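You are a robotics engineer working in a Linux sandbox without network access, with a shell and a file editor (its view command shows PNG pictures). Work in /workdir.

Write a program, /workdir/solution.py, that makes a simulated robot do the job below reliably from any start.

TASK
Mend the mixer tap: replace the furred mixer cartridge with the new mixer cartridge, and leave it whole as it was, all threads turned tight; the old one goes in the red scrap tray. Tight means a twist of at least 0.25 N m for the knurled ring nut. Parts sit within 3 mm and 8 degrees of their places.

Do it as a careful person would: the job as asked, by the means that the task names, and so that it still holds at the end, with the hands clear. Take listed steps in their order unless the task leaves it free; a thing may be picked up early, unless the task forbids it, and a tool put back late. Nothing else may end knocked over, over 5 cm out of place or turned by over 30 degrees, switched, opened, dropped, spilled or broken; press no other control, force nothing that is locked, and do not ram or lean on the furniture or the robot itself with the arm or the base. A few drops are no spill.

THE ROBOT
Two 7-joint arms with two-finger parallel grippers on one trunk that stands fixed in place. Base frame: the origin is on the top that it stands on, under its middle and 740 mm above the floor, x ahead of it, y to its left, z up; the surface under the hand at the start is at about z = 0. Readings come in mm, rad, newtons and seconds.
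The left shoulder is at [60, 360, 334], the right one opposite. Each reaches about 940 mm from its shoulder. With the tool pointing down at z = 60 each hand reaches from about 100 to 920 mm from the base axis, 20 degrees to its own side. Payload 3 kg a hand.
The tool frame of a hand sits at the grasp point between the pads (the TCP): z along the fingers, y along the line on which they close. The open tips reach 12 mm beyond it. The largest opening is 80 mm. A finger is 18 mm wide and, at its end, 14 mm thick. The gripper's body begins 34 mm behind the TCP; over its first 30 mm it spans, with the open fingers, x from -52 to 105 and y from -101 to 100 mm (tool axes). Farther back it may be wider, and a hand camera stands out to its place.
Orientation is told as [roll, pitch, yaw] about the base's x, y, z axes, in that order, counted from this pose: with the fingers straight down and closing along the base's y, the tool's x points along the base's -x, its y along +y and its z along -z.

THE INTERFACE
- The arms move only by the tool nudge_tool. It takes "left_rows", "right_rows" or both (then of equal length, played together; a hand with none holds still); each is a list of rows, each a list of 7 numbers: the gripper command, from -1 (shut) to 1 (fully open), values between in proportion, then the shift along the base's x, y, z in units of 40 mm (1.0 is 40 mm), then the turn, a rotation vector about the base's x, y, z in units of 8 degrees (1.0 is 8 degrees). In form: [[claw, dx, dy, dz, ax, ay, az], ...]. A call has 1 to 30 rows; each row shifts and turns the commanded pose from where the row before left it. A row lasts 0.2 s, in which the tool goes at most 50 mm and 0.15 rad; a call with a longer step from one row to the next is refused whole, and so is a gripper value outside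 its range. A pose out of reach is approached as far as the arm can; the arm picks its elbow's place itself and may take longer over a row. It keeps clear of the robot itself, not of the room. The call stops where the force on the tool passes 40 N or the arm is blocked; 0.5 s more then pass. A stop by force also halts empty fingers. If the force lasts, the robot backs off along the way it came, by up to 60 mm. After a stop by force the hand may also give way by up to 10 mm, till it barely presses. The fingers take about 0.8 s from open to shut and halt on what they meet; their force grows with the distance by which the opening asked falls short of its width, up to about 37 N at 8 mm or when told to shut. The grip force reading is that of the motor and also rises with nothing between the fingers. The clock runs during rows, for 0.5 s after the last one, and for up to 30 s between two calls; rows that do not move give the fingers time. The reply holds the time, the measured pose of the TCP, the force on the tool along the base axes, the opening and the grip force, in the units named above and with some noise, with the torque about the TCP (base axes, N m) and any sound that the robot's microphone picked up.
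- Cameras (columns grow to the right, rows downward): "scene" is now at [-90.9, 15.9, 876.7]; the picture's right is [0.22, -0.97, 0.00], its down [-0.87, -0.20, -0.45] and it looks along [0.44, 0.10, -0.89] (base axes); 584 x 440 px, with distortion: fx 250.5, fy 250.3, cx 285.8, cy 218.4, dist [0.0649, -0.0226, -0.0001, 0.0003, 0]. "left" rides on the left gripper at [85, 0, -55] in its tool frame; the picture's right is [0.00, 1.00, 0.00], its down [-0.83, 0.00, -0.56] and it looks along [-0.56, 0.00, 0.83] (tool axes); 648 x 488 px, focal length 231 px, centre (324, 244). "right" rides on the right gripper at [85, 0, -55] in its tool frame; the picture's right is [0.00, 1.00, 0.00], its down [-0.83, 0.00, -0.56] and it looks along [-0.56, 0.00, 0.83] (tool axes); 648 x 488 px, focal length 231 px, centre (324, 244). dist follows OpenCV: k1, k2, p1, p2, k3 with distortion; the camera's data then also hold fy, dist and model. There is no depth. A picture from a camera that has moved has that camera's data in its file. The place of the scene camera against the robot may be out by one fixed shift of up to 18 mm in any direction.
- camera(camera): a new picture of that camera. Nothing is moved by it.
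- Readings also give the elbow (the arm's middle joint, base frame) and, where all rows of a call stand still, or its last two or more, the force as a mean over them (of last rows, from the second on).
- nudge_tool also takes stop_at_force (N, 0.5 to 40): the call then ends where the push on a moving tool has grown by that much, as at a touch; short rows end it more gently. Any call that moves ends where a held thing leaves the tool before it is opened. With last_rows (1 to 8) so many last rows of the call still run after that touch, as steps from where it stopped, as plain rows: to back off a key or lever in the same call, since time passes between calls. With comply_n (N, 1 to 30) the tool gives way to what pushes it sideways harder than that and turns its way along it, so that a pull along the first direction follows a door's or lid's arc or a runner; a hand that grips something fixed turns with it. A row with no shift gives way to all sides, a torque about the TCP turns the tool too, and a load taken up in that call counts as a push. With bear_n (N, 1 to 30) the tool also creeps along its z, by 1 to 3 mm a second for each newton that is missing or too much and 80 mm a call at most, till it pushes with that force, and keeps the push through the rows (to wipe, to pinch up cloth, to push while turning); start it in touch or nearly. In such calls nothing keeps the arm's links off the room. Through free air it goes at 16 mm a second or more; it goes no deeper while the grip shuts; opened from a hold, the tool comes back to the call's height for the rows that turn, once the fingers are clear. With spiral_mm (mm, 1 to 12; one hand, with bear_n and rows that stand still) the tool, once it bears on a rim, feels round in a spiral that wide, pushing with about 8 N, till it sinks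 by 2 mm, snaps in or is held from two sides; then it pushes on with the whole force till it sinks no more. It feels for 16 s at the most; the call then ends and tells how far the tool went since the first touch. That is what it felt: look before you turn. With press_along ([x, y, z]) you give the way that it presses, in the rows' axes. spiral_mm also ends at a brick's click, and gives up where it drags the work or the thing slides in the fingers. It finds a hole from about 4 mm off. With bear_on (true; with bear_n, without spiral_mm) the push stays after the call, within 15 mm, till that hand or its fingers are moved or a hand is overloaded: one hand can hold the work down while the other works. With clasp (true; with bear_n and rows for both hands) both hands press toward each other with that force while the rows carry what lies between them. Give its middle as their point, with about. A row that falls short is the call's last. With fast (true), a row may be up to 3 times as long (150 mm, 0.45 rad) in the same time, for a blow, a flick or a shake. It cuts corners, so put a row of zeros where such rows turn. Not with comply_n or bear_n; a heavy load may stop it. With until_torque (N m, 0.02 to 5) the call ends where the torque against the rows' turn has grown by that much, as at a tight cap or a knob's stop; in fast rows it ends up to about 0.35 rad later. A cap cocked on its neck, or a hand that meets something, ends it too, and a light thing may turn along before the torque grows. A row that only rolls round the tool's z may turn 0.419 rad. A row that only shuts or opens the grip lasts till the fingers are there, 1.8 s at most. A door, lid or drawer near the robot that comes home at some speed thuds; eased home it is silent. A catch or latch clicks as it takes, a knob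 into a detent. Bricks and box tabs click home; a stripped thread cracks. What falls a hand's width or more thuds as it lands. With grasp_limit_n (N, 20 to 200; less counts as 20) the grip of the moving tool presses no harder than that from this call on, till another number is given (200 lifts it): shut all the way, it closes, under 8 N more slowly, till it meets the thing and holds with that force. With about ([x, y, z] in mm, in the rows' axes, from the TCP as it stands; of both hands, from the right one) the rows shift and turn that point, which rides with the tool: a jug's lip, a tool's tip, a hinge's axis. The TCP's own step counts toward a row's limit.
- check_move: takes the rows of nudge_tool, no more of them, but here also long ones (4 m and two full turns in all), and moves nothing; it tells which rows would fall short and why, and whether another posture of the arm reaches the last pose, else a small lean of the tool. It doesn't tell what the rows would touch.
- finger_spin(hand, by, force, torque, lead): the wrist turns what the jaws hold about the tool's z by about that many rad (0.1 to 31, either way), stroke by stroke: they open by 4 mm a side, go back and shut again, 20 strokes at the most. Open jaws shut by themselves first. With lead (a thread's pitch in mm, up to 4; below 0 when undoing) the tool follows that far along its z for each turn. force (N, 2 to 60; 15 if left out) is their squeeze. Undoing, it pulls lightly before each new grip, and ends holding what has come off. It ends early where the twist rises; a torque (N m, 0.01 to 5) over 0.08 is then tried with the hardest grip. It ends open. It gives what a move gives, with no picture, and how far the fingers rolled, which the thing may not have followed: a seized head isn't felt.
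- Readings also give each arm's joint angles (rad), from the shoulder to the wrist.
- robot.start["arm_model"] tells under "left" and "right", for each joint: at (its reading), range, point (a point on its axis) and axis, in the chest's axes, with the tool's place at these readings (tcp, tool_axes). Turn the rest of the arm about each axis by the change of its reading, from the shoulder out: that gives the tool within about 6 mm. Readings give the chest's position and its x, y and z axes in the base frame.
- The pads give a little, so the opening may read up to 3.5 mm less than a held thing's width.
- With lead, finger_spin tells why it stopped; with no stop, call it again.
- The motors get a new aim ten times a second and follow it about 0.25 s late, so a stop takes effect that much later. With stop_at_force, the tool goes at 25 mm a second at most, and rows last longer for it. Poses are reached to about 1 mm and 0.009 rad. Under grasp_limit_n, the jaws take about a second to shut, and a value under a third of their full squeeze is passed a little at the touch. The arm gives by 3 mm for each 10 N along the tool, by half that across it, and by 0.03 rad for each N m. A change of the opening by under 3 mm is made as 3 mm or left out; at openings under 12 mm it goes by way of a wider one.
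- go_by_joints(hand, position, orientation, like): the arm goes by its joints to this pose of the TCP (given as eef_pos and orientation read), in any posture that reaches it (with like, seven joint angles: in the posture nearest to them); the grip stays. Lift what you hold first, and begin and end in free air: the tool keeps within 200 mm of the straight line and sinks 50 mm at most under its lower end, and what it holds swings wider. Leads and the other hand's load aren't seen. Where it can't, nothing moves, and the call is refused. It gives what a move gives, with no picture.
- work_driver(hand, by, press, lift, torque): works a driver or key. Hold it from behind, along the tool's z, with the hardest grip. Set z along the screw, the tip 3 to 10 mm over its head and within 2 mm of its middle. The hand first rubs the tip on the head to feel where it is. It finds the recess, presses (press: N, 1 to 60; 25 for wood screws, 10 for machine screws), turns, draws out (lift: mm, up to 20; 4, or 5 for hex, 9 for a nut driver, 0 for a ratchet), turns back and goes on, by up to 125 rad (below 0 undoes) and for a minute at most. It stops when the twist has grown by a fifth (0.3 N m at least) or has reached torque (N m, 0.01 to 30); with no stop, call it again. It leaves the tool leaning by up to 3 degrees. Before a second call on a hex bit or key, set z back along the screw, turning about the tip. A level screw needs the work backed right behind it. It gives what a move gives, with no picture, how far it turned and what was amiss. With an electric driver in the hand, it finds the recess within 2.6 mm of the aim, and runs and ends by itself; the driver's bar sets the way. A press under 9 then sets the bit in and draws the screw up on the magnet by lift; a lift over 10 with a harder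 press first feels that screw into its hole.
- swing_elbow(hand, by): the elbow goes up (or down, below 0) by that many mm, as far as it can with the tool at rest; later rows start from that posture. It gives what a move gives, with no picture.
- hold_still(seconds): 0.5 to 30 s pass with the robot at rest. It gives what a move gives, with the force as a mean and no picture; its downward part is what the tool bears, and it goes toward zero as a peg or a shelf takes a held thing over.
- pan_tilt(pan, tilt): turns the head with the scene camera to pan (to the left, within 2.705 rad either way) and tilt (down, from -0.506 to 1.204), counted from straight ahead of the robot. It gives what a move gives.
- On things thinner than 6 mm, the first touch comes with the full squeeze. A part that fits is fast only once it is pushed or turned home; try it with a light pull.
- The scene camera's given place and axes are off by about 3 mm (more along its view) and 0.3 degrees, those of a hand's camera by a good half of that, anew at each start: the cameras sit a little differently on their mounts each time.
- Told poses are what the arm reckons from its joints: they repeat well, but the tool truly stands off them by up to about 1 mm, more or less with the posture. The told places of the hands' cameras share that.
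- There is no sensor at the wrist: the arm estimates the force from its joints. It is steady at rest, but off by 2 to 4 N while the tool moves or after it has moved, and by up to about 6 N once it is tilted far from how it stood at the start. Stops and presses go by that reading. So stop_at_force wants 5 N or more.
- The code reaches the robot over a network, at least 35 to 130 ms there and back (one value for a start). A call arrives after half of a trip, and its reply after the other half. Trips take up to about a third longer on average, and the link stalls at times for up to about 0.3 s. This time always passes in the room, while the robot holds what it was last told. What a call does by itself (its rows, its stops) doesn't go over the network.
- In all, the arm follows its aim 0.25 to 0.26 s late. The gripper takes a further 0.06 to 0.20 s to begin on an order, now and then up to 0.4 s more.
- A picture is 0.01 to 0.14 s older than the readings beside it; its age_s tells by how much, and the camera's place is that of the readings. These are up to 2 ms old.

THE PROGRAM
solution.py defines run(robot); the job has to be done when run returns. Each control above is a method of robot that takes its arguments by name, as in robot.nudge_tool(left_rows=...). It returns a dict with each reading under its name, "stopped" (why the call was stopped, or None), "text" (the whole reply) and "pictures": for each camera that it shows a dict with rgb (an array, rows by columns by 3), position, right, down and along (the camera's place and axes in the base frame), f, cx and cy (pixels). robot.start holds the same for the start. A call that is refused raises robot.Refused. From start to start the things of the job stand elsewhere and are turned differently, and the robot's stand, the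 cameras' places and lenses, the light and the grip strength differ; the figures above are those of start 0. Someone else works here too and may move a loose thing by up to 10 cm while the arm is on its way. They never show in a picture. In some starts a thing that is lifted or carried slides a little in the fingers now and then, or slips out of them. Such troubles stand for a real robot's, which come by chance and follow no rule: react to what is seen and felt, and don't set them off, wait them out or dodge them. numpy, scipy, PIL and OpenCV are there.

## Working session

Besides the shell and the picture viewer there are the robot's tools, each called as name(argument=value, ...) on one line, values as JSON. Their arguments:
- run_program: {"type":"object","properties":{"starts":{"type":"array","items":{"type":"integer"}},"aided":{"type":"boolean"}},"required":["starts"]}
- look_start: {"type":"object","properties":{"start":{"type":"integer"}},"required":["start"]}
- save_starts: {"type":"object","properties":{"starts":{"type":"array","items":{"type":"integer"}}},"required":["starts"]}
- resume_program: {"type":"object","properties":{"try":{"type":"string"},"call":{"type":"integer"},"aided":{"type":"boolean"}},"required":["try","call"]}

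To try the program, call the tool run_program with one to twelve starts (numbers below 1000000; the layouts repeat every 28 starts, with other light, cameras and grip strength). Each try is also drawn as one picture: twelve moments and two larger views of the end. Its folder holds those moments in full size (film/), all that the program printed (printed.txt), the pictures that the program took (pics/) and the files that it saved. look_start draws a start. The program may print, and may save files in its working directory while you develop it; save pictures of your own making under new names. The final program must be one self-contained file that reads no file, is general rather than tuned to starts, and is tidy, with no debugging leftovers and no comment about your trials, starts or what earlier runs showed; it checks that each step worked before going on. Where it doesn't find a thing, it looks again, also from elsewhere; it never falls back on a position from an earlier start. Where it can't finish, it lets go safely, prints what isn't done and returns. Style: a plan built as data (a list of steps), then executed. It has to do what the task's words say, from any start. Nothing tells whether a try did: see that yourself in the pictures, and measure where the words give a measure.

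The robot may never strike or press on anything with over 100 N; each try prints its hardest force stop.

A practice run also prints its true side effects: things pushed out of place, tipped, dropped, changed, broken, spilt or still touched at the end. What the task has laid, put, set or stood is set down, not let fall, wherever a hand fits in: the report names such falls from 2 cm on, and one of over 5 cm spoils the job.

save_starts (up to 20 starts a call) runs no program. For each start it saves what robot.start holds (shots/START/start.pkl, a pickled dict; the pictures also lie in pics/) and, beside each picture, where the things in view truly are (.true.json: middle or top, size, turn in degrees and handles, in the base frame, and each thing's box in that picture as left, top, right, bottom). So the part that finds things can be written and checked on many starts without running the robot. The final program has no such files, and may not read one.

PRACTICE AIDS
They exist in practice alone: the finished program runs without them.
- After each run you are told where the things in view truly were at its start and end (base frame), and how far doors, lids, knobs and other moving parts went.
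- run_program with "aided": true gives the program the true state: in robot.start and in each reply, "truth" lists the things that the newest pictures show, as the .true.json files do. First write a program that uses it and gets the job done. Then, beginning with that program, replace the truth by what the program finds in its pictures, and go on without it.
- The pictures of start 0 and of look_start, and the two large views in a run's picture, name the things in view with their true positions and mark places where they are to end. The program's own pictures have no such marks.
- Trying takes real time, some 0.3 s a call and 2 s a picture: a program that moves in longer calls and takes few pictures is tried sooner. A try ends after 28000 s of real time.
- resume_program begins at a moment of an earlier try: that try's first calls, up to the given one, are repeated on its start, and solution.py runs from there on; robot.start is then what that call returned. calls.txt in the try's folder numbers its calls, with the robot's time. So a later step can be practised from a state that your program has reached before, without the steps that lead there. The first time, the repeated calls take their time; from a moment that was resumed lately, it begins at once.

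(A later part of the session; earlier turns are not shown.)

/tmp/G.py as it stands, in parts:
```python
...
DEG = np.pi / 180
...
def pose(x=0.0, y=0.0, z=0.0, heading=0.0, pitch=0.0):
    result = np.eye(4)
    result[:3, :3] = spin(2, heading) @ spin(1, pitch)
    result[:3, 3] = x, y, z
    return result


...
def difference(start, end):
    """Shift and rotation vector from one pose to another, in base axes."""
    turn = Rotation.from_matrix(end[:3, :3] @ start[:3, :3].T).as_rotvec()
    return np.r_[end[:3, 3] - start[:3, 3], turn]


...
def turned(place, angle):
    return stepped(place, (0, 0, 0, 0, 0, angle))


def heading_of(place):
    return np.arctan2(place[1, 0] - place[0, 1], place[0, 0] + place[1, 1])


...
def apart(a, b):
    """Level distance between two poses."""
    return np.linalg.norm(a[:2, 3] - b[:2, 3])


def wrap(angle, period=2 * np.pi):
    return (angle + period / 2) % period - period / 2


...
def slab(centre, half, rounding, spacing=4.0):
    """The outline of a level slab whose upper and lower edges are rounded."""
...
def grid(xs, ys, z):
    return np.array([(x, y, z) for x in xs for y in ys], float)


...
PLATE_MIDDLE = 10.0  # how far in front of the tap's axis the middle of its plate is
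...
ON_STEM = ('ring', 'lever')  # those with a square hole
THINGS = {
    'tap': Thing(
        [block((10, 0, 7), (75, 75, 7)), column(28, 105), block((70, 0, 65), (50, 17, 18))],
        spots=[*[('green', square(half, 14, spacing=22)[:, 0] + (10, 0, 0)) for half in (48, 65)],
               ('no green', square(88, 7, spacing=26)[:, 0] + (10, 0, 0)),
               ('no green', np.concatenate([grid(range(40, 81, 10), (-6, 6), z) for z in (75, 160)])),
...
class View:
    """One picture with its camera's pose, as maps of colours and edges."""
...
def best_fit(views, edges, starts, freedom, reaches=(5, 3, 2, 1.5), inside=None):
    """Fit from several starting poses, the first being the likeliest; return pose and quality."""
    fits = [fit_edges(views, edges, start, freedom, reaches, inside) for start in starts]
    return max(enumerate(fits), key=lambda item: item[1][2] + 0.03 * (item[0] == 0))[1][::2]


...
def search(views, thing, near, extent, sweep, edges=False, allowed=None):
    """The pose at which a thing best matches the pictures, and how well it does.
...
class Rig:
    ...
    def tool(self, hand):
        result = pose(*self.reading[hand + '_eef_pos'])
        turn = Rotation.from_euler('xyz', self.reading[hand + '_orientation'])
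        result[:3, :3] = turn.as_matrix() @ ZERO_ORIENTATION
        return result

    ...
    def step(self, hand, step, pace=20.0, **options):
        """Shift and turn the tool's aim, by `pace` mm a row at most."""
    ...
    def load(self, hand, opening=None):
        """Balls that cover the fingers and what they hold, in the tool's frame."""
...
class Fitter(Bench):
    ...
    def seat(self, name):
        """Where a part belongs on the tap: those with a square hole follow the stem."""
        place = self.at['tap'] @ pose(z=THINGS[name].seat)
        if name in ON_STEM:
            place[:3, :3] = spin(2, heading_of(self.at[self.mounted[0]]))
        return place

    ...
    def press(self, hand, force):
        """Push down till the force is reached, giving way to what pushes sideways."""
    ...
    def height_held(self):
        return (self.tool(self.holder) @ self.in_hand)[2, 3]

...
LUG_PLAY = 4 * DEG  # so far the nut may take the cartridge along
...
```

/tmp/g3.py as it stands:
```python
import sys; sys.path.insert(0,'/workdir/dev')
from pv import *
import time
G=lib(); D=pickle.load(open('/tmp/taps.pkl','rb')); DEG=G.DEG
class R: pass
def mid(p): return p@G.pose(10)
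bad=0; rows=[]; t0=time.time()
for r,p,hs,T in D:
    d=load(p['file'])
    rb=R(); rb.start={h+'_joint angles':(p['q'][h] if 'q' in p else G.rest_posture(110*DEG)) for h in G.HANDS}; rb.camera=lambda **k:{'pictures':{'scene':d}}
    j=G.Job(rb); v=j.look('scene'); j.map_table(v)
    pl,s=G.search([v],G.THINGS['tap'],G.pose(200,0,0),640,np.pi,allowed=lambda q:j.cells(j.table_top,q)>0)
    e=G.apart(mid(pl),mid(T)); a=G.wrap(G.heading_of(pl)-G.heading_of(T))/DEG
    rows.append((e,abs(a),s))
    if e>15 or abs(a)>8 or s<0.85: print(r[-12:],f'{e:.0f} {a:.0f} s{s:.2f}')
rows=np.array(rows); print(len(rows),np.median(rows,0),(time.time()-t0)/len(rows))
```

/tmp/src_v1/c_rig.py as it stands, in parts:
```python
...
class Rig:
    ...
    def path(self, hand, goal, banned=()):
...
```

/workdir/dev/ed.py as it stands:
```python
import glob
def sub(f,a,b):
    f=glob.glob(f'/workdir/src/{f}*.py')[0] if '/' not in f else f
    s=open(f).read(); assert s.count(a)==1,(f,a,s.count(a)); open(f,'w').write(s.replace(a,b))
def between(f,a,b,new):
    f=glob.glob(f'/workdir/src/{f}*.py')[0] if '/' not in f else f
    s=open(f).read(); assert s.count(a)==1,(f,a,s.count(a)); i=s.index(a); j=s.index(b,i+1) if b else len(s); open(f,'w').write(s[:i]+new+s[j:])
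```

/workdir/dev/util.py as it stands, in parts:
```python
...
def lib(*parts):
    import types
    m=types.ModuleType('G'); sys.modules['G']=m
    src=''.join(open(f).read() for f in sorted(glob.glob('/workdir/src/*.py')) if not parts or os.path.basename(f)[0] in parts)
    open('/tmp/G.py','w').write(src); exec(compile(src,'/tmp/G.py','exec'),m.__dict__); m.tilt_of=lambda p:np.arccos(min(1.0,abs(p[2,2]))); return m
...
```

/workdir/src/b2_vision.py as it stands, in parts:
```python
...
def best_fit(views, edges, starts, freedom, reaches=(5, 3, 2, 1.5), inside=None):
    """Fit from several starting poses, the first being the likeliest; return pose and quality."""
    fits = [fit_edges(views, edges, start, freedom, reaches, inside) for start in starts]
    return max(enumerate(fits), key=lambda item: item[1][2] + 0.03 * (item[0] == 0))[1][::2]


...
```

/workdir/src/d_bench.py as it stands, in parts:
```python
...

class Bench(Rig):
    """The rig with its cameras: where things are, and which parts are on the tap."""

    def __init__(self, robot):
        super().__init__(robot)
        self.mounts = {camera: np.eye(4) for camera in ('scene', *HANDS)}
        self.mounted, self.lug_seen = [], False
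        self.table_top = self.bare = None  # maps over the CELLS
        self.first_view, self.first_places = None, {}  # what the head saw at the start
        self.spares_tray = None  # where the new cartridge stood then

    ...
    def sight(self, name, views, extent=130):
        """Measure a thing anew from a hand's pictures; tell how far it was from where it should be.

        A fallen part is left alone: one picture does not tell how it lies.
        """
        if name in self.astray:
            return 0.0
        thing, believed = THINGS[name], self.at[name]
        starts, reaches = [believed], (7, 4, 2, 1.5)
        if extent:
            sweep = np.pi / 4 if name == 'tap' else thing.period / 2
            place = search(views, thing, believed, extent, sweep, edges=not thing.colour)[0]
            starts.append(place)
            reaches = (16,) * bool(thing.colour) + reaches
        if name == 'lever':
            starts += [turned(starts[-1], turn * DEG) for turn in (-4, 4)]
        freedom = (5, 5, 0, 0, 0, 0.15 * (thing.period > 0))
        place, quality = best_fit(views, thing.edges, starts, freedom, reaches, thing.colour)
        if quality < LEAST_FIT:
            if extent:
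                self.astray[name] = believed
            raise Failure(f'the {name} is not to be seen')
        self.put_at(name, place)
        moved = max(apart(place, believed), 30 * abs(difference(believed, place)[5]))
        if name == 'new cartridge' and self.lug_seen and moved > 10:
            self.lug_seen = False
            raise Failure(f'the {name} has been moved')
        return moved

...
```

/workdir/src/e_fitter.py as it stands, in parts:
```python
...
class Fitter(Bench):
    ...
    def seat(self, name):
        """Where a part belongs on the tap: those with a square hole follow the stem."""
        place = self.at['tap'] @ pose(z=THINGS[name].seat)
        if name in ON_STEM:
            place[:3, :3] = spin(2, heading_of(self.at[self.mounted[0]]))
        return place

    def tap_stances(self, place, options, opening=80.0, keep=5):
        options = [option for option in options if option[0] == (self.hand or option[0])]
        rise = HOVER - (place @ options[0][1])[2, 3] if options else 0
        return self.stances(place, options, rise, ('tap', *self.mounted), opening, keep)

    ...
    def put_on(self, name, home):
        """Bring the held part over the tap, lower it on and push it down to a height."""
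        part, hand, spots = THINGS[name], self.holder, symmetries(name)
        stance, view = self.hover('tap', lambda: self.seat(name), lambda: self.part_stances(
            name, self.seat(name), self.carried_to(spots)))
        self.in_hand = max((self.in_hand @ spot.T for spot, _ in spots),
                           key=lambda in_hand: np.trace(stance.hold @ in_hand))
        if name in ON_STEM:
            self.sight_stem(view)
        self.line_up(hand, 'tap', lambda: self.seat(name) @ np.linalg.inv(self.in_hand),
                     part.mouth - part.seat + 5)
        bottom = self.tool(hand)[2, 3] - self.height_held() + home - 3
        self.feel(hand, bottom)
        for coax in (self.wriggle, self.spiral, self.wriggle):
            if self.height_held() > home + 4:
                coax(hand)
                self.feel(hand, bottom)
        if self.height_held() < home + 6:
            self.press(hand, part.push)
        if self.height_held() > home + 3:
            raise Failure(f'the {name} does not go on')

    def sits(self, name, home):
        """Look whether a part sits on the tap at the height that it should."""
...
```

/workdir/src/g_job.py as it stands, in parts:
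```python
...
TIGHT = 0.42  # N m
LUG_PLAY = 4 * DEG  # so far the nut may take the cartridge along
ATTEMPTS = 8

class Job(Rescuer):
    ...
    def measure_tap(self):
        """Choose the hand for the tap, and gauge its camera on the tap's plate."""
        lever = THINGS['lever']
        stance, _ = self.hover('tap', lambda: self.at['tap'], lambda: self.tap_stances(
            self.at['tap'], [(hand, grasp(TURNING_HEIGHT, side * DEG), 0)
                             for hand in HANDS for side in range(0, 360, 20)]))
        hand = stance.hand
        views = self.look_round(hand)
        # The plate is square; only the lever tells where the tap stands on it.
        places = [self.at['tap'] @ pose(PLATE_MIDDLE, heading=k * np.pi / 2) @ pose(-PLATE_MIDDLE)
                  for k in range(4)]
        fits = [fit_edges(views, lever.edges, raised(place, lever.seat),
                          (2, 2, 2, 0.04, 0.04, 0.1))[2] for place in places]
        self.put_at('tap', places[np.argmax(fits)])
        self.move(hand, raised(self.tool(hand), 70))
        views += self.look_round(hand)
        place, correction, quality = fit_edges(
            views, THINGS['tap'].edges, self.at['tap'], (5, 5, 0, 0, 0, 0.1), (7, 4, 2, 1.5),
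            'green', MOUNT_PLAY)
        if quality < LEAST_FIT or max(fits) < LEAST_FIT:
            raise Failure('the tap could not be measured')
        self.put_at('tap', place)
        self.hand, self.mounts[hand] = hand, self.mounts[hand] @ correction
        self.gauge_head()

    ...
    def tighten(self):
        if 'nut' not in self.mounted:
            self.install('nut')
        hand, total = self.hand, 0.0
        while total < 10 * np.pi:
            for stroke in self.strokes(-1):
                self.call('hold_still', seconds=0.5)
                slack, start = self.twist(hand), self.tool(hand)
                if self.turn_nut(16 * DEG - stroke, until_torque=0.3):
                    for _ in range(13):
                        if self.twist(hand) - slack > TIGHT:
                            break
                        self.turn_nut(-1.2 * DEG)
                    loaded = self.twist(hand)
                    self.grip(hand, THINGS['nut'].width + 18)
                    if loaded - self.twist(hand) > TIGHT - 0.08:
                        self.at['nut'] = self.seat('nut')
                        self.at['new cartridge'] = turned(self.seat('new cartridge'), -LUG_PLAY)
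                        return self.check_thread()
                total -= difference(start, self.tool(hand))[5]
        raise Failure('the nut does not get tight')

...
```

View /workdir/m0.png

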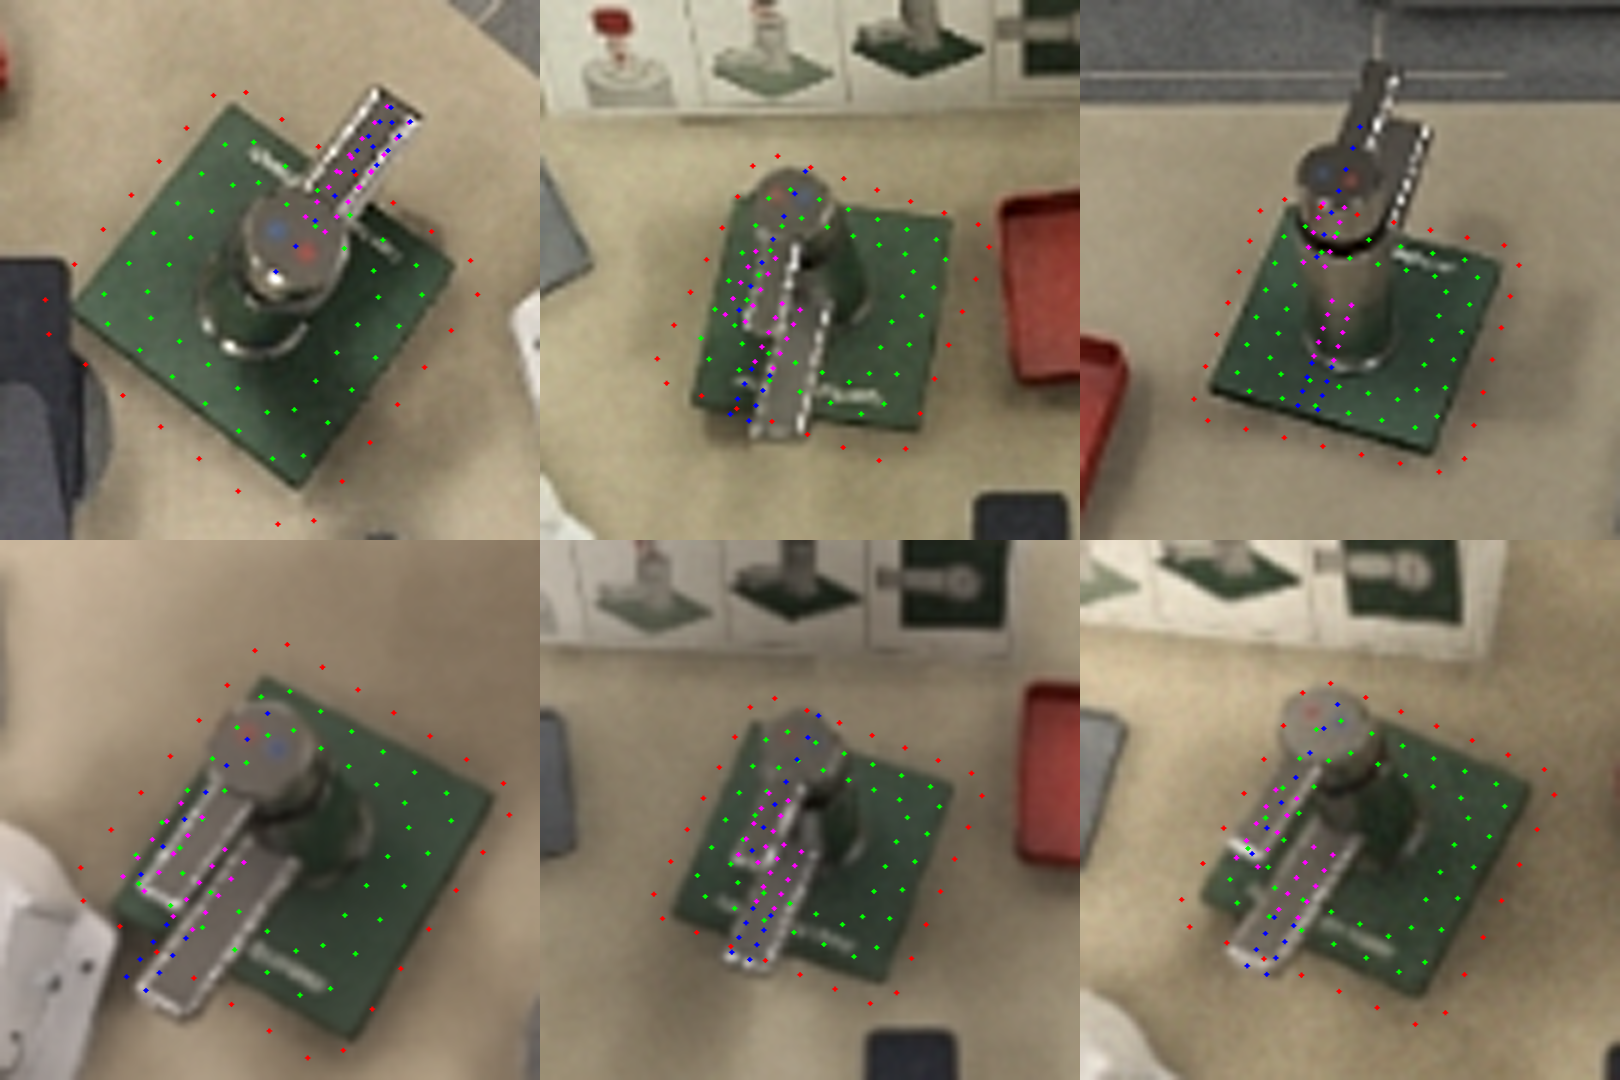

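```bash
cd /workdir; cat > /tmp/e1.py <<'E'
import sys; sys.path.insert(0,'/workdir/dev')
from ed import *
between('b1',"""               ('no green', np.concatenate([grid(range(40, 81, 10)""","""        edges=[slab((10""","""               ('no green', np.concatenate([grid(range(40, 116, 12), (-8, 8), 75),
                                            grid(range(-15, 76, 15), (-5, 5), 158)]))],
""")
E
python /tmp/e1.py; OMP_NUM_THREADS=1 python /tmp/g3.py
```

```text
s/022_start9 16 -2 s0.95
s/023_start9 16 -2 s0.95
s/024_start1 16 3 s1.00
/025_start14 20 -1 s0.99
/025_start21 18 -2 s1.00
/025_start22 16 -3 s0.99
s/025_start8 16 -1 s1.00
s/030_start1 19 -1 s1.00
/033_start14 20 -1 s0.99
/033_start22 16 -3 s0.99
s/033_start8 15 -1 s1.00
s/034_start1 18 -1 s1.00
s/034_start9 16 -2 s0.95
/035_start16 16 1 s1.00
/036_start16 16 1 s1.00
/036_start22 16 -3 s0.99
s/036_start4 16 -5 s1.00
s/036_start5 19 -1 s0.98
/039_start28 17 -0 s0.99
/039_start35 16 -2 s0.99
/039_start54 18 -2 s0.99
72 [12.87458478  1.67487387  0.98665492] 5.789011034700605
```

```bash
cd /workdir; cat > /tmp/g5.py <<'E'
import sys; sys.path.insert(0,'/workdir/dev')
from pv import *
import time
G=lib(); D=pickle.load(open('/tmp/taps.pkl','rb')); DEG=G.DEG
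rng=np.random.default_rng(0); rows=[]; t0=time.time()
def mid(p): return p@G.pose(10)
for r,p0,hs,T in D:
    for p in [hs[0]]+[hs[k] for k in rng.choice(len(hs),2)]:
        if G.apart(p['at']['tap'],T)>3 and p is not hs[0]: continue
        v=G.View(load(p['file']),p['mount'])
        near=G.turned(G.pose(*rng.uniform(-70,70,2))@T,rng.uniform(-.4,.4)+rng.integers(4)*np.pi/2*(p is hs[0]))
        th=G.THINGS['tap']
        pl,s=G.search([v],th,near,130,np.pi)
        f,q=G.best_fit([v],th.edges,[near,pl],(5,5,0,0,0,.15),(16,7,4,2,1.5),'green')
        e=G.apart(mid(f),mid(T)); a=G.wrap(G.heading_of(f)-G.heading_of(T))/DEG
        rows.append((G.apart(mid(pl),mid(T)),e,abs(G.wrap(a,90)),s,q))
        if e>4 or abs(a)>2 or s<0.8 or q<.4: print(r[-12:],p['n'],p['held'],len(p['mounted']),f'{rows[-1][0]:.0f} {e:.1f} {a:.1f} s{s:.2f} q{q:.2f}')
rows=np.array(rows); print(len(rows),np.median(rows,0),(time.time()-t0)/len(rows))
E
OMP_NUM_THREADS=1 python /tmp/g5.py
```

```text
s/024_start4 14 None 5 7 2.1 -0.1 s0.99 q0.38
/025_start14 18 None 5 2 2.1 -90.0 s1.00 q0.50
/025_start21 14 None 5 3 1.5 90.0 s1.00 q0.72
s/030_start0 14 None 5 4 3.1 -90.0 s1.00 q0.69
s/030_start1 292 nut 1 3 0.2 -90.0 s1.00 q0.85
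/033_start25 14 None 5 4 1.4 -179.9 s1.00 q0.51
/034_start13 540 ring 3 8 1.4 2.3 s1.00 q0.71
/035_start17 19 None 5 4 5.6 0.0 s1.00 q0.50
/035_start18 14 None 5 5 1.7 0.2 s1.00 q0.38
/035_start18 27 None 5 3 1.5 0.3 s1.00 q0.35
s/035_start3 50 None 4 4 0.2 -90.0 s1.00 q0.76
/036_start17 19 None 5 2 5.0 0.1 s1.00 q0.42
s/036_start4 15 None 5 2 1.0 -0.1 s1.00 q0.35
/039_start29 14 None 5 10 1.3 90.0 s0.98 q0.72
/039_start46 22 None 5 7 1.5 0.1 s1.00 q0.38
208 [4.23418722 1.10511401 0.05122157 0.99776656 0.70336568] 1.0290612429380417
```

```bash
cd /workdir; cat > /tmp/e1.py <<'E'
import sys; sys.path.insert(0,'/workdir/dev')
from ed import *
between('d_',"""            sweep = np.pi / 4 if name == 'tap'""","""            reaches = (16,)""","""            place = search(views, thing, believed, extent, thing.period / 2, not thing.colour)[0]
            starts.append(min(quarter_turns(place) if name == 'tap' else [place],
                              key=lambda start: abs(difference(believed, start)[5])))
""")
sub('d_','''

class Bench(Rig):''','''

def quarter_turns(tap):
    """The four poses of the tap that leave its square plate where it is."""
    return [tap @ pose(PLATE_MIDDLE, heading=k * np.pi / 2) @ pose(-PLATE_MIDDLE) for k in range(4)]


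class Bench(Rig):''')
between('g_',"""        # The plate is square; only""","""        fits = [fit_edges""","""        places = quarter_turns(self.at['tap'])  # the lever tells which of these is right
""")
E
python /tmp/e1.py; cat > /tmp/h1.py <<'E'
import sys; sys.path.insert(0,'/workdir/dev')
from pv import *
for r in sorted(glob.glob('/workdir/runs/03[3-6]*')):
    if not os.path.exists(r+'/pics.pkl'): continue
    P=pickle.load(open(r+'/pics.pkl','rb'))
    if not P[-1].get('truth') or 'lever' not in P[-1]['mounted']: continue
    def rel(p,n):
        T={t['name']:t for t in p['truth'] or []}
        if n in T and 'mixer tap' in T: return round((T[n]['yaw']-T['mixer tap']['yaw']+180)%360-180,1)
    f=lambda c,n:[x for x in [rel(p,n) for p in P if c(p)] if x is not None]
    print(r[-11:],'lever0',f(lambda p:len(p['mounted'])==5 and p['n']<60,'tap lever')[:1],
      'cart',f(lambda p:p['mounted']==['new cartridge'],'new mixer cartridge')[-1:],f(lambda p:p['mounted'][:1]==['new cartridge'] and len(p['mounted'])>=2,'new mixer cartridge')[-1:],
      'ring',f(lambda p:p['mounted'][:1]==['new cartridge'] and 'ring' in p['mounted'],'stop ring')[-1:],'lever',rel(P[-1],'tap lever'))
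E
python /tmp/h1.py; cat runs/039_start35/log.txt | sed -n '/put the lever on/,$p' | cut -c1-200 | tail -42
```

```text
034_start13 lever0 [0.0] cart [-1.0] [1.0] ring [1.0] lever -1.0
034_start23 lever0 [0.0] cart [1.0] [0.0] ring [-89.0] lever -2.0
/034_start7 lever0 [0.0] cart [-1.0] [0.0] ring [1.0] lever 0.0
/034_start9 lever0 [0.0] cart [0.0] [0.0] ring [1.0] lever 0.0
/035_start0 lever0 [0.0] cart [0.0] [0.0] ring [2.0] lever 0.0
035_start18 lever0 [0.0] cart [0.0] [-2.0] ring [-3.0] lever -2.0
036_start10 lever0 [0.0] cart [-1.0] [0.0] ring [0.0] lever 0.0
036_start12 lever0 [0.0] cart [1.0] [1.0] ring [1.0] lever 1.0
036_start16 lever0 [0.0] cart [0.0] [0.0] ring [2.0] lever -1.0
036_start17 lever0 [0.0] cart [0.0] [0.0] ring [90.0] lever 0.0
/036_start2 lever0 [0.0] cart [3.0] [2.0] ring [3.0] lever 2.0
036_start20 lever0 [0.0] cart [0.0] [0.0] ring [-2.0] lever 0.0
036_start22 lever0 [0.0] cart [0.0] [0.0] ring [0.0] lever 0.0
/036_start3 lever0 [0.0] cart [0.0] [0.0] ring [-2.0] lever -1.0
/036_start4 lever0 [0.0] cart [0.0] [0.0] ring [2.0] lever 0.0
/036_start5 lever0 [0.0] cart [0.0] [0.0] ring [0.0] lever 0.0
/036_start6 lever0 [0.0] cart [0.0] [0.0] ring [2.0] lever 0.0
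/036_start8 lever0 [0.0] cart [5.0] [-2.0] ring [1.0] lever -2.0
      fit [148.4 180.5 151.2 h-175.7 t0.3] -> [148.2 180.4 151.3 h-177.8 t2.4] q0.18 
      fit [148.4 180.5 147.2 h-179.7 t0.3] -> [148.2 181.5 146.5 h177.4 t3.8] q0.21 
      fit [148.4 180.5 147.2 h176.3 t0.3] -> [148.8 181.3 146.7 h176.5 t3.6] q0.22 
      fit [148.4 180.5 147.2 h-175.7 t0.3] -> [148.1 181.3 146.6 h-176.4 t4.0] q0.21 
    sight_held in hand [ 0.92  0.21 15.12]  2.4s
      fit [147.3 180.6 0.0 h-178.5 t0.0] -> [147.2 180.5 0.0 h-178.5 t0.0] q0.76 
    sight [147.2 180.5 0.0 h-178.5 t0.0] moved 0.1  0.1s
#544 nudge r g0 d[-1.77  0.19 -0.29] r[-0.25  0.17  4.48] n1  -> t807.1 p[146.3 180.5 175. ] o[  0.29  -0.17 165.01] F[-0.3  0.2 -0.3] M0.11 w47.5  
#545 nudge r g0 d[ 0.14  0.31 -0.53] r[-0.07  0.21 -0.07] n1  -> t807.9 p[146.3 181.3 174.2] o[  0.29  -0.17 165.01] F[-0.4 -0.3  0.4] M0.05 w47.5  
#546 nudge r g0 d[ 0.14 -0.17 -0.05] r[-0.07  0.21 -0.07] n1  -> t808.6 p[146.6 181.2 173.8] o[  0.52  -0.69 164.9 ] F[-1.1 -0.7 -1. ] M0.0 w47.5  
#547 nudge r g0 d[  0.     0.   -29.68] r[0. 0. 0.] n8 stop_at_force=7.0 -> t810.1 p[147.4 180.7 164.6] o[  0.4   -0.63 164.9 ] F[ 0.  -0.9  1. ] M0.11 w47.5  STOP stopped in row 5 (right hand): the f
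#548 nudge r g0 d[  0.     0.   -20.48] r[0. 0. 0.] n6 stop_at_force=7.0 -> t811.2 p[147.1 181.1 164.8] o[  0.4   -0.63 165.01] F[-1.8 -0.5  1.9] M0.09 w47.5  STOP stopped in row 2 (right hand): the f
#549 nudge r g0 d[-0.18 -0.05 -1.02] r[0. 0. 0.] n1  -> t811.9 p[147.1 181.1 164.7] o[  0.4   -0.63 164.9 ] F[ 0.2 -0.3  1.7] M0.09 w47.5  
#550 nudge r g0 d[ 0.02 -0.03 -1.06] r[0. 0. 0.] n1  -> t812.6 p[147.1 181.1 164.7] o[  0.4   -0.63 164.9 ] F[ 0.1 -2.2  6. ] M0.07 w47.5  
#551 nudge r g0 d[ 0.01 -0.22 -0.6 ] r[0. 0. 0.] n1  -> t813.4 p[147.1 181.1 164.7] o[  0.4   -0.46 164.9 ] F[ 0.2 -2.1  5.9] M0.06 w47.5  
#552 nudge r g0 d[ 0.02 -0.21 -0.6 ] r[0. 0. 0.] n1  -> t814.2 p[147.3 180.8 164.5] o[  0.23  -0.57 164.9 ] F[ 0.4 -0.4  6.4] M0.03 w47.5  
#553 nudge r g0 d[ 0.04 -0.04 -0.6 ] r[0. 0. 0.] n1  -> t814.9 p[147.4 180.7 164.4] o[  0.23  -0.57 164.9 ] F[ 0.7 -0.5  6.3] M0.02 w47.5  
#554 nudge r g0 d[ 0.07 -0.05 -0.6 ] r[0. 0. 0.] n1  -> t815.6 p[147.6 180.6 164.2] o[  0.23  -0.52 164.9 ] F[ 0.3 -1.   8.5] M0.02 w47.5  
#555 nudge r g0 d[0. 0. 0.] r[0. 0. 2.] n1  -> t816.4 p[147.9 180.6 160.1] o[  0.52  -0.17 166.9 ] F[ 0.9  0.8 -0.2] M0.09 w47.5  
#556 nudge r g0 d[  0.     0.   -15.98] r[0. 0. 0.] n4 stop_at_force=7.0 -> t817.9 p[148.  180.5 149.3] o[  0.4   -0.17 166.9 ] F[0.2 1.6 2.1] M0.21 w47.5  STOP stopped in row 4 (right hand): the forc
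#557 nudge r g0 d[ 0.    0.   -5.18] r[0. 0. 0.] n2 stop_at_force=7.0 -> t819.1 p[148.  180.5 149.3] o[  0.4   -0.17 166.9 ] F[0.  0.9 2.7] M0.26 w47.5  STOP stopped in row 2 (right hand): the force o
#558 nudge r g0 d[ 0.    0.09 -1.46] r[0. 0. 0.] n1  -> t819.8 p[148.  180.5 149.3] o[  0.4   -0.17 166.9 ] F[2.  0.5 4.4] M0.25 w47.5  
#559 nudge r g0 d[ 0.2   0.05 -1.12] r[0. 0. 0.] n1  -> t820.6 p[148.  180.5 149.3] o[  0.29  -0.23 166.9 ] F[-0.2 -0.7  6.7] M0.25 w47.5  
#560 nudge r g0 d[-0.02 -0.07 -0.66] r[0. 0. 0.] n1  -> t821.3 p[148.  180.5 149.2] o[  0.29  -0.23 166.9 ] F[-0.4 -1.8  9.1] M0.25 w47.5  
#561 nudge r g0 d[-0.04 -0.18 -0.6 ] r[0. 0. 0.] n1  -> t822.1 p[148.  180.5 149.2] o[  0.29  -0.23 166.9 ] F[-0.4 -1.8  9. ] M0.26 w47.5  
#562 nudge r g0 d[-0.04 -0.18 -0.6 ] r[0. 0. 0.] n1  -> t822.9 p[148.  180.5 149.2] o[  0.29  -0.23 166.9 ] F[-0.6 -3.  11.4] M0.24 w47.5  
#563 nudge r g72 d[0. 0. 0.] r[0. 0. 0.] n1  -> t824.9 p[148.  180.4 149.2] o[  0.29  -0.23 166.9 ] F[-3.5  1.8  1.9] M0.28 w71.6  
>> sits lever
#564 nudge r g72 d[ 0.   0.  40.8] r[0. 0. 0.] n3  -> t826.0 p[147.  179.8 186.2] o[  0.4   -0.69 166.9 ] F[-0.1 -2.4  0.6] M-0.04 w71.6  
#565 PIC right 
      fit [147.2 180.5 0.0 h-178.5 t0.0] -> [147.2 180.3 0.0 h-178.5 t0.0] q0.77 
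    sight [147.2 180.3 0.0 h-178.5 t0.0] moved 0.2  0.1s
      fit [147.2 180.3 132.0 h-175.5 t0.0] -> [147.6 180.1 133.5 h-173.4 t0.0] q0.70 
      fit [147.2 180.3 138.0 h-175.5 t0.0] -> [148.1 180.2 138.7 h-173.7 t0.0] q0.25 
      fit [147.2 180.3 144.0 h-175.5 t0.0] -> [147.9 180.2 144.4 h-173.7 t0.0] q0.18 
#566 nudge r g72 d[ 0.   0.  28.8] r[0. 0. 0.] n2  -> t827.6 p[146.8 179.5 213.9] o[  0.4   -0.69 166.9 ] F[-2.2  0.5  0.5] M-0.01 w71.6  
===== take the hands away
#567 go_by l  -> t830.3 p[-51.7 664.6 779.7] o[ 0.11  0.23 64.  ] F[0.1 1.3 1.6] M0.0 w79.9 q[-1.88 -0.2  -0.03  1.   -0.01  2.34 -0.8 ] 
#568 go_by r  -> t832.3 p[496.4  14.8 340.1] o[  0.29  -0.52 118.32] F[-1.2  0.6  2.1] M0.04 w71.6 q[ 0.67  0.08  0.04  1.95  0.01  1.12 -1.36] 
#569 go_by r  -> t835.0 p[ 543.4 -583.4  557.4] o[ 0.4  -0.29 39.3 ] F[-2.1  0.   1.3] M0.16 w71.6 q[-0.39 -0.04 -0.04  1.54  0.01  1.65 -1.12] 
#570 go_by r  -> t836.6 p[ 351.2 -743.2  642.8] o[0.   0.   5.39] F[-1.  -0.3  0.7] M0.11 w71.6 q[-0.85 -0.1  -0.06  1.36 -0.01  1.87 -1.01] 
#571 go_by r  -> t838.9 p[ -50.9 -664.5  779.6] o[  0.    -0.11 -64.23] F[-0.7 -0.7 -0.1] M0.15 w71.6 q[-1.82 -0.2  -0.07  1.   -0.02  2.34 -0.78] 
```

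```bash
cd /workdir; cat runs/039_start35/log.txt | sed -n '/put the lever on/,$p' | cut -c1-170 | grep -v "^      fit.*q0.[012]" | sed -n '/>> put_on/,/#544/p'; echo; for r in runs/039_*; do echo $r $(grep -B1 "sight_stem" $r/log.txt | grep fit | sed 's/.* h\(.*\) t0.0\] -> .* h\(.*\) t0.0\] q/\1>\2 q/' | tr '\n' ';') $(sed -n '/sits lever/,$p' $r/log.txt | grep -m2 "fit" | sed 's/.* h\(.*\) t0.0\] -> .* h\(.*\) t0.0\] q/\1>\2 q/' | tr '\n' ';'); done
```

```text
>> put_on lever
#538 nudge r g0 d[-68.59 -11.35 128.  ] r[  0.     0.   -29.77] n8  -> t796.7 p[215.6 191.  214.7] o[   0.29   -0.11 -169.6 ] F[-2.9 -0.6 -2.5] M0.03 w47.5  
#539 nudge r g0 d[-68.59 -11.35   0.  ] r[  0.     0.   -29.77] n4  -> t798.0 p[148.  180.3 215.4] o[  0.    -0.4  160.83] F[-0.8 -2.1 -1.9] M0.0 w47.5  
    get_to True right side 160 lean 0 merit 32 at [147.2 180.1 132.0 h-179.6 t0.0] 0.2s
#541 PIC right 
      fit [147.2 180.6 199.0 h-179.4 t0.5] -> [148.1 180.1 200.0 h-179.3 t0.3] q0.69 
      fit [147.2 180.6 199.0 h176.6 t0.5] -> [148.1 180.1 200.0 h-179.3 t0.3] q0.69 
      fit [147.2 180.6 199.0 h-175.4 t0.5] -> [148.1 180.1 200.0 h-179.3 t0.3] q0.69 
    sight_held in hand [ 0.24  0.13 15.43]  2.4s
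      search [145.0 188.4 0.0 h-177.8 t0.0] s0.89
      fit [147.2 180.1 0.0 h-178.5 t0.0] -> [147.3 180.6 0.0 h-178.5 t0.0] q0.78 
      fit [145.0 188.4 0.0 h-177.8 t0.0] -> [147.3 180.6 0.0 h-178.5 t0.0] q0.78 
    sight [147.3 180.6 0.0 h-178.5 t0.0] moved 0.5  0.4s
      fit [147.3 180.6 75.0 h-179.6 t0.0] -> [147.8 180.3 75.9 h-175.4 t0.0] q0.76 
    sight_stem STEM  0.1s
#542 nudge r g0 d[  0.     0.   -40.97] r[0. 0. 0.] n11 stop_at_force=9 -> t803.8 p[148.3 180.7 174.6] o[  0.    -0.34 160.43] F[-0.9  1.3  1.4] M0.52 w47.5  
#543 PIC right 
      fit [148.4 180.5 159.2 h-179.7 t0.3] -> [149.0 180.2 159.5 h-179.9 t0.5] q0.71 
      fit [148.4 180.5 159.2 h176.3 t0.3] -> [149.0 180.2 159.5 h-179.9 t0.5] q0.72 
      fit [148.4 180.5 159.2 h-175.7 t0.3] -> [149.0 180.2 159.5 h-179.9 t0.5] q0.71 
    sight_held in hand [ 0.92  0.21 15.12]  2.4s
      fit [147.3 180.6 0.0 h-178.5 t0.0] -> [147.2 180.5 0.0 h-178.5 t0.0] q0.76 
    sight [147.2 180.5 0.0 h-178.5 t0.0] moved 0.1  0.1s
#544 nudge r g0 d[-1.77  0.19 -0.29] r[-0.25  0.17  4.48] n1  -> t807.1 p[146.3 180.5 175. ] o[  0.29  -0.17 165.01] F[-0.3  0.2 -0.3] M0.11 w47.5  

runs/039_start28 -169.1>-160.5 q0.90 ;-160.5>-159.6 q0.88 ; -165.1>-165.1 q0.79 ;-159.6>-159.8 q0.68 ;
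runs/039_start29 147.5>151.6 q0.86 ;151.6>152.3 q0.82 ; 151.5>151.5 q0.74 ;152.3>153.0 q0.60 ;
runs/039_start35 177.4>-179.7 q0.80 ;-179.6>-175.4 q0.76 ; -178.5>-178.5 q0.77 ;-175.5>-173.4 q0.70 ;
runs/039_start37 156.9>161.4 q0.98 ;161.4>160.7 q0.86 ; 160.9>160.9 q0.42 ;160.6>161.4 q0.68 ;
runs/039_start39 -68.4>-64.8 q0.81 ;-64.8>-64.8 q0.00 ; -64.4>-64.3 q0.72 ;-64.8>-64.0 q0.66 ;
runs/039_start41 -173.9>-172.4 q0.92 ;-172.4>-171.8 q0.86 ; -169.9>-169.9 q0.74 ;-171.8>-171.9 q0.66 ;
runs/039_start42 158.3>161.4 q0.70 ;161.4>161.0 q0.81 ; 162.3>162.3 q0.74 ;161.0>163.8 q0.60 ;
runs/039_start46 -42.4>-36.9 q0.98 ;-36.8>-36.4 q0.83 ; -38.3>-38.3 q0.49 ;-36.4>-36.4 q0.62 ;
runs/039_start47 -146.1>-142.4 q0.77 ;-142.3>-142.6 q0.80 ; -142.0>-142.0 q0.50 ;-142.7>-142.3 q0.53 ;
runs/039_start49 151.0>152.8 q0.89 ;152.9>155.6 q0.89 ; 155.0>155.0 q0.74 ;155.6>155.8 q0.63 ;
runs/039_start54 172.5>175.8 q0.93 ;175.8>176.0 q0.83 ; 176.5>176.5 q0.76 ;176.0>175.7 q0.58 ;
runs/039_start55 157.6>160.1 q0.76 ;160.1>160.0 q0.75 ; 161.7>161.6 q0.74 ;160.0>160.5 q0.56 ;
```

```bash
cd /workdir; for r in 034_start23 036_start17; do echo == $r; cat runs/$r/printed.txt; done; cat > /tmp/e1.py <<'E'
import sys; sys.path.insert(0,'/workdir/dev')
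from ed import *
between('e_',"""        \"\"\"Where a part belongs on the tap: those""","""    def tap_stances""","""        \"\"\"Where a part belongs; a square hole has play enough to meet a turned stem halfway.\"\"\"
        place = self.at['tap'] @ pose(z=THINGS[name].seat)
        if name in ON_STEM:
            place = turned(place, difference(place, self.at[self.mounted[0]])[5] / 2)
        return place

""")
sub('e_',"""        if self.height_held() < home + 6:
            self.press(hand, part.push)
""","""        if self.height_held() < home + 6:
            askew = difference(self.tool(hand) @ self.in_hand, self.seat(name))[5]
            if part.period and abs(askew) > DEG:
                self.step(hand, (0, 0, 0, 0, 0, askew))
            self.press(hand, part.push)
""")
sub('g_',"""LUG_PLAY = 4 * DEG  # so far the nut may take the cartridge along
""","")
sub('g_',"""                        self.at['new cartridge'] = turned(self.seat('new cartridge'), -LUG_PLAY)
""","")
E
python /tmp/e1.py; grep -n "sits" runs/039_start28/log.txt | head; sed -n '/put the new cartridge in/,/put the ring nut on/p' runs/039_start28/log.txt | cut -c1-190 | grep -v "fit.*q0.[012]" | tail -50
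```

```text
== 034_start23
induced drop lever [461.5, -108.9, 59.1]
Trying to take the lever off: the lever has left the fingers.
induced drop ring [279.6, 290.4, 56.1]
Trying to take the stop ring off: the ring has left the fingers.
induced drop shroud [213.7, 145.0, 138.5]
Trying to take the shroud off: the shroud has left the fingers.
The tap is mended.
== 036_start17
Trying to take the stop ring off: the ring has left the fingers.
Trying to put the ring nut on: the nut is not to be seen.
Trying to put the shroud on: the shroud has left the fingers.
The tap is mended.
423:>> sits new cartridge
495:>> sits nut
635:>> sits nut
710:>> sits shroud
788:>> sits ring
875:>> sits lever
      fit [213.1 413.5 4.0 h178.4 t0.0] -> [213.0 413.4 4.0 h179.3 t0.0] q0.78 
    sight [213.0 413.4 4.0 h179.3 t0.0] moved 0.5  0.1s
#233 nudge r g48 d[-0.32 -0.04 -0.06] r[ 0.03 -0.2   0.54] n1  -> t402.9 p[213.7 413.6 103.1] o[  0.06 -29.79 163.87] F[1.3 0.  1.2] M-0.01 w47.8  
#234 nudge r g48 d[-0.44 -0.1  -0.06] r[0.06 0.11 0.23] n1  -> t403.6 p[212.4 413.7 102.1] o[  0.11 -29.79 163.81] F[1.1 0.3 1. ] M0.02 w47.8  
#235 nudge r g48 d[ 0.34 -0.16  0.54] r[0.09 0.1  0.25] n1  -> t404.4 p[213.1 413.7 103.1] o[ -0.29 -30.19 164.44] F[ 0.4 -0.1  0.8] M-0.08 w47.8  
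#236 nudge r g48 d[-0.08 -0.16 -0.06] r[-0.17 -0.07 -0.01] n1  -> t405.2 p[213.2 413.7 103.1] o[ -0.29 -30.19 164.44] F[ 0.6 -0.1  0.5] M-0.08 w47.8  
#237 nudge r g48 d[  0.    0.  -44.1] r[0. 0. 0.] n12 stop_at_force=9 -> t408.2 p[213.  413.3  58.4] o[ -0.29 -30.19 164.44] F[0.3 0.3 1. ] M-0.02 w47.8  
#238 nudge r g0 d[0. 0. 0.] r[0. 0. 0.] n1  -> t409.4 p[213.1 413.4  58.6] o[ -0.29 -30.19 164.44] F[0.4 0.5 1.3] M-0.01 w23.0  
#239 nudge r g0 d[ 0.   0.  15.4] r[0. 0. 0.] n4  -> t410.8 p[213.1 412.9  74. ] o[ -0.29 -30.19 164.44] F[ 1.  -0.5 -0.2] M-0.23 w23.0  
#240 nudge r g0 d[ 0.  0. 55.] r[0. 0. 0.] n3  -> t412.0 p[213.3 413.1 127.9] o[ -0.23 -30.19 164.44] F[0.6 0.3 0.5] M-0.1 w23.0  
>> put_on new cartridge
#241 nudge r g0 d[ 0.   0.  87.1] r[0. 0. 0.] n5  -> t414.0 p[213.2 413.3 215.8] o[ -0.29 -30.19 164.44] F[ 0.8 -0.2 -0.6] M-0.08 w23.0  
#242 nudge r g0 d[ -52.74 -252.3     0.  ] r[ 0.05 -0.01 15.77] n13  -> t417.2 p[160.3 160.9 215.1] o[ -0.29 -30.02 179.91] F[0.6 1.1 0.1] M0.09 w23.0  
    get_to True right side 165 lean 30 merit 27 at [160.4 160.8 75.0 h-164.9 t0.0] 0.3s
#244 PIC right 
      fit [160.3 160.9 160.5 h-165.2 t0.2] -> [159.7 160.9 160.5 h-165.2 t0.2] q0.81 
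      fit [160.3 160.9 156.5 h-165.2 t0.2] -> [160.5 160.9 157.0 h-165.2 t0.2] q0.39 
      fit [160.3 160.9 152.5 h-165.2 t0.2] -> [161.3 160.9 153.3 h-165.2 t0.2] q0.30 
    sight_held in hand [26.84  0.26 47.56]  0.7s
      search [159.9 167.3 0.0 h-164.2 t0.0] s0.84
      fit [160.4 160.8 0.0 h-164.9 t0.0] -> [161.7 160.7 0.0 h-165.0 t0.0] q0.78 
      fit [159.9 167.3 0.0 h-164.2 t0.0] -> [161.7 160.7 0.0 h-165.0 t0.0] q0.78 
    sight [161.7 160.7 0.0 h-165.0 t0.0] moved 1.2  0.5s
#245 nudge r g0 d[ 2.08 -0.08  0.  ] r[-0.    0.1   0.13] n1  -> t419.5 p[162.3 161.2 216.3] o[ -0.29 -29.85 180.02] F[-0.1  0.5  0. ] M0.0 w23.0  
#246 nudge r g0 d[  0.    0.  -51.7] r[0. 0. 0.] n13 stop_at_force=9 -> t422.7 p[161.7 160.9 163.8] o[  -0.17  -30.02 -179.62] F[0.7 0.2 0.1] M0.18 w23.0  
#247 PIC right 
      fit [161.1 160.8 109.2 h-164.7 t0.2] -> [161.5 160.5 108.8 h-164.7 t0.2] q0.81 
      fit [161.1 160.8 105.2 h-164.7 t0.2] -> [161.5 160.5 108.8 h-164.7 t0.2] q0.81 
      fit [161.1 160.8 101.2 h-164.7 t0.2] -> [162.6 160.6 102.3 h-164.7 t0.2] q0.35 
      fit [161.1 160.8 97.2 h-164.7 t0.2] -> [161.7 160.6 94.8 h-164.7 t0.2] q0.31 
    sight_held in hand [27.32  0.51 47.7 ]  0.6s
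      fit [161.7 160.7 0.0 h-165.0 t0.0] -> [161.1 160.3 0.0 h-165.0 t0.0] q0.75 
    sight [161.1 160.3 0.0 h-165.0 t0.0] moved 0.7  0.1s
#248 nudge r g0 d[-0.12 -0.18  0.7 ] r[ 0.06  0.1  -0.16] n1  -> t424.3 p[161.6 160.9 164.9] o[ -0.29 -30.02 179.91] F[1.3 0.2 0. ] M0.07 w23.0  
#249 nudge r g0 d[  0.     0.   -37.93] r[0. 0. 0.] n10 stop_at_force=7.0 -> t427.1 p[162.  160.7 129.9] o[ -0.29 -30.02 179.91] F[ 0.8 -0.7  2. ] M0.03 w23.0  STOP stopped in row 10 (right 
#250 nudge r g0 d[ 0.    0.   -2.93] r[0. 0. 0.] n1 stop_at_force=7.0 -> t428.2 p[162.  160.7 129.9] o[ -0.23 -30.02 179.91] F[ 0.5 -0.9  2. ] M0.03 w23.0  STOP stopped in row 1 (right hand)
#251 nudge r g0 d[ 0.05 -0.09 -0.8 ] r[0. 0. 0.] n1  -> t429.0 p[162.1 160.7 129.8] o[ -0.17 -30.08 179.97] F[ 0.1 -1.6  4.4] M0.04 w23.0  
#252 nudge r g0 d[ 0.01 -0.16 -0.6 ] r[0. 0. 0.] n1  -> t429.8 p[162.1 160.7 129.8] o[ -0.29 -30.08 179.97] F[ 0.  -1.4  4.2] M0.04 w23.0  
#253 nudge r g0 d[ 0.   -0.14 -0.6 ] r[0. 0. 0.] n1  -> t430.6 p[162.1 160.5 129.8] o[  -0.52  -30.08 -179.91] F[-0.3  0.5  6.3] M0.02 w23.0  
#254 nudge r g48 d[0. 0. 0.] r[0. 0. 0.] n1  -> t432.2 p[162.2 160.5 129.8] o[  -0.4   -30.08 -179.91] F[ 0.7 -0.4  1.2] M0.03 w47.9  
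>> sits new cartridge
#255 nudge r g48 d[ 0.   0.  60.2] r[0. 0. 0.] n4  -> t433.6 p[161.7 160.7 188. ] o[  -0.52  -30.02 -180.02] F[1.3 0.5 0. ] M-0.27 w47.9  
#256 PIC right 
      fit [161.1 160.3 0.0 h-165.0 t0.0] -> [161.9 160.7 0.0 h-165.1 t0.0] q0.75 
    sight [161.9 160.7 0.0 h-165.1 t0.0] moved 0.9  0.1s
      fit [161.9 160.7 75.0 h-165.1 t0.0] -> [161.9 160.6 74.7 h-161.6 t0.0] q0.66 
      fit [161.9 160.7 81.0 h-165.1 t0.0] -> [161.6 160.6 78.7 h-161.4 t0.0] q0.36 
      fit [161.9 160.7 87.0 h-165.1 t0.0] -> [161.9 160.6 85.4 h-161.0 t0.0] q0.32 
#257 nudge r g48 d[ 0.  0. 27.] r[0. 0. 0.] n2  -> t435.4 p[161.5 160.  215.3] o[  -0.52  -30.02 -179.91] F[ 0.2 -0.2 -0.1] M-0.22 w47.9  
===== put the ring nut on
```

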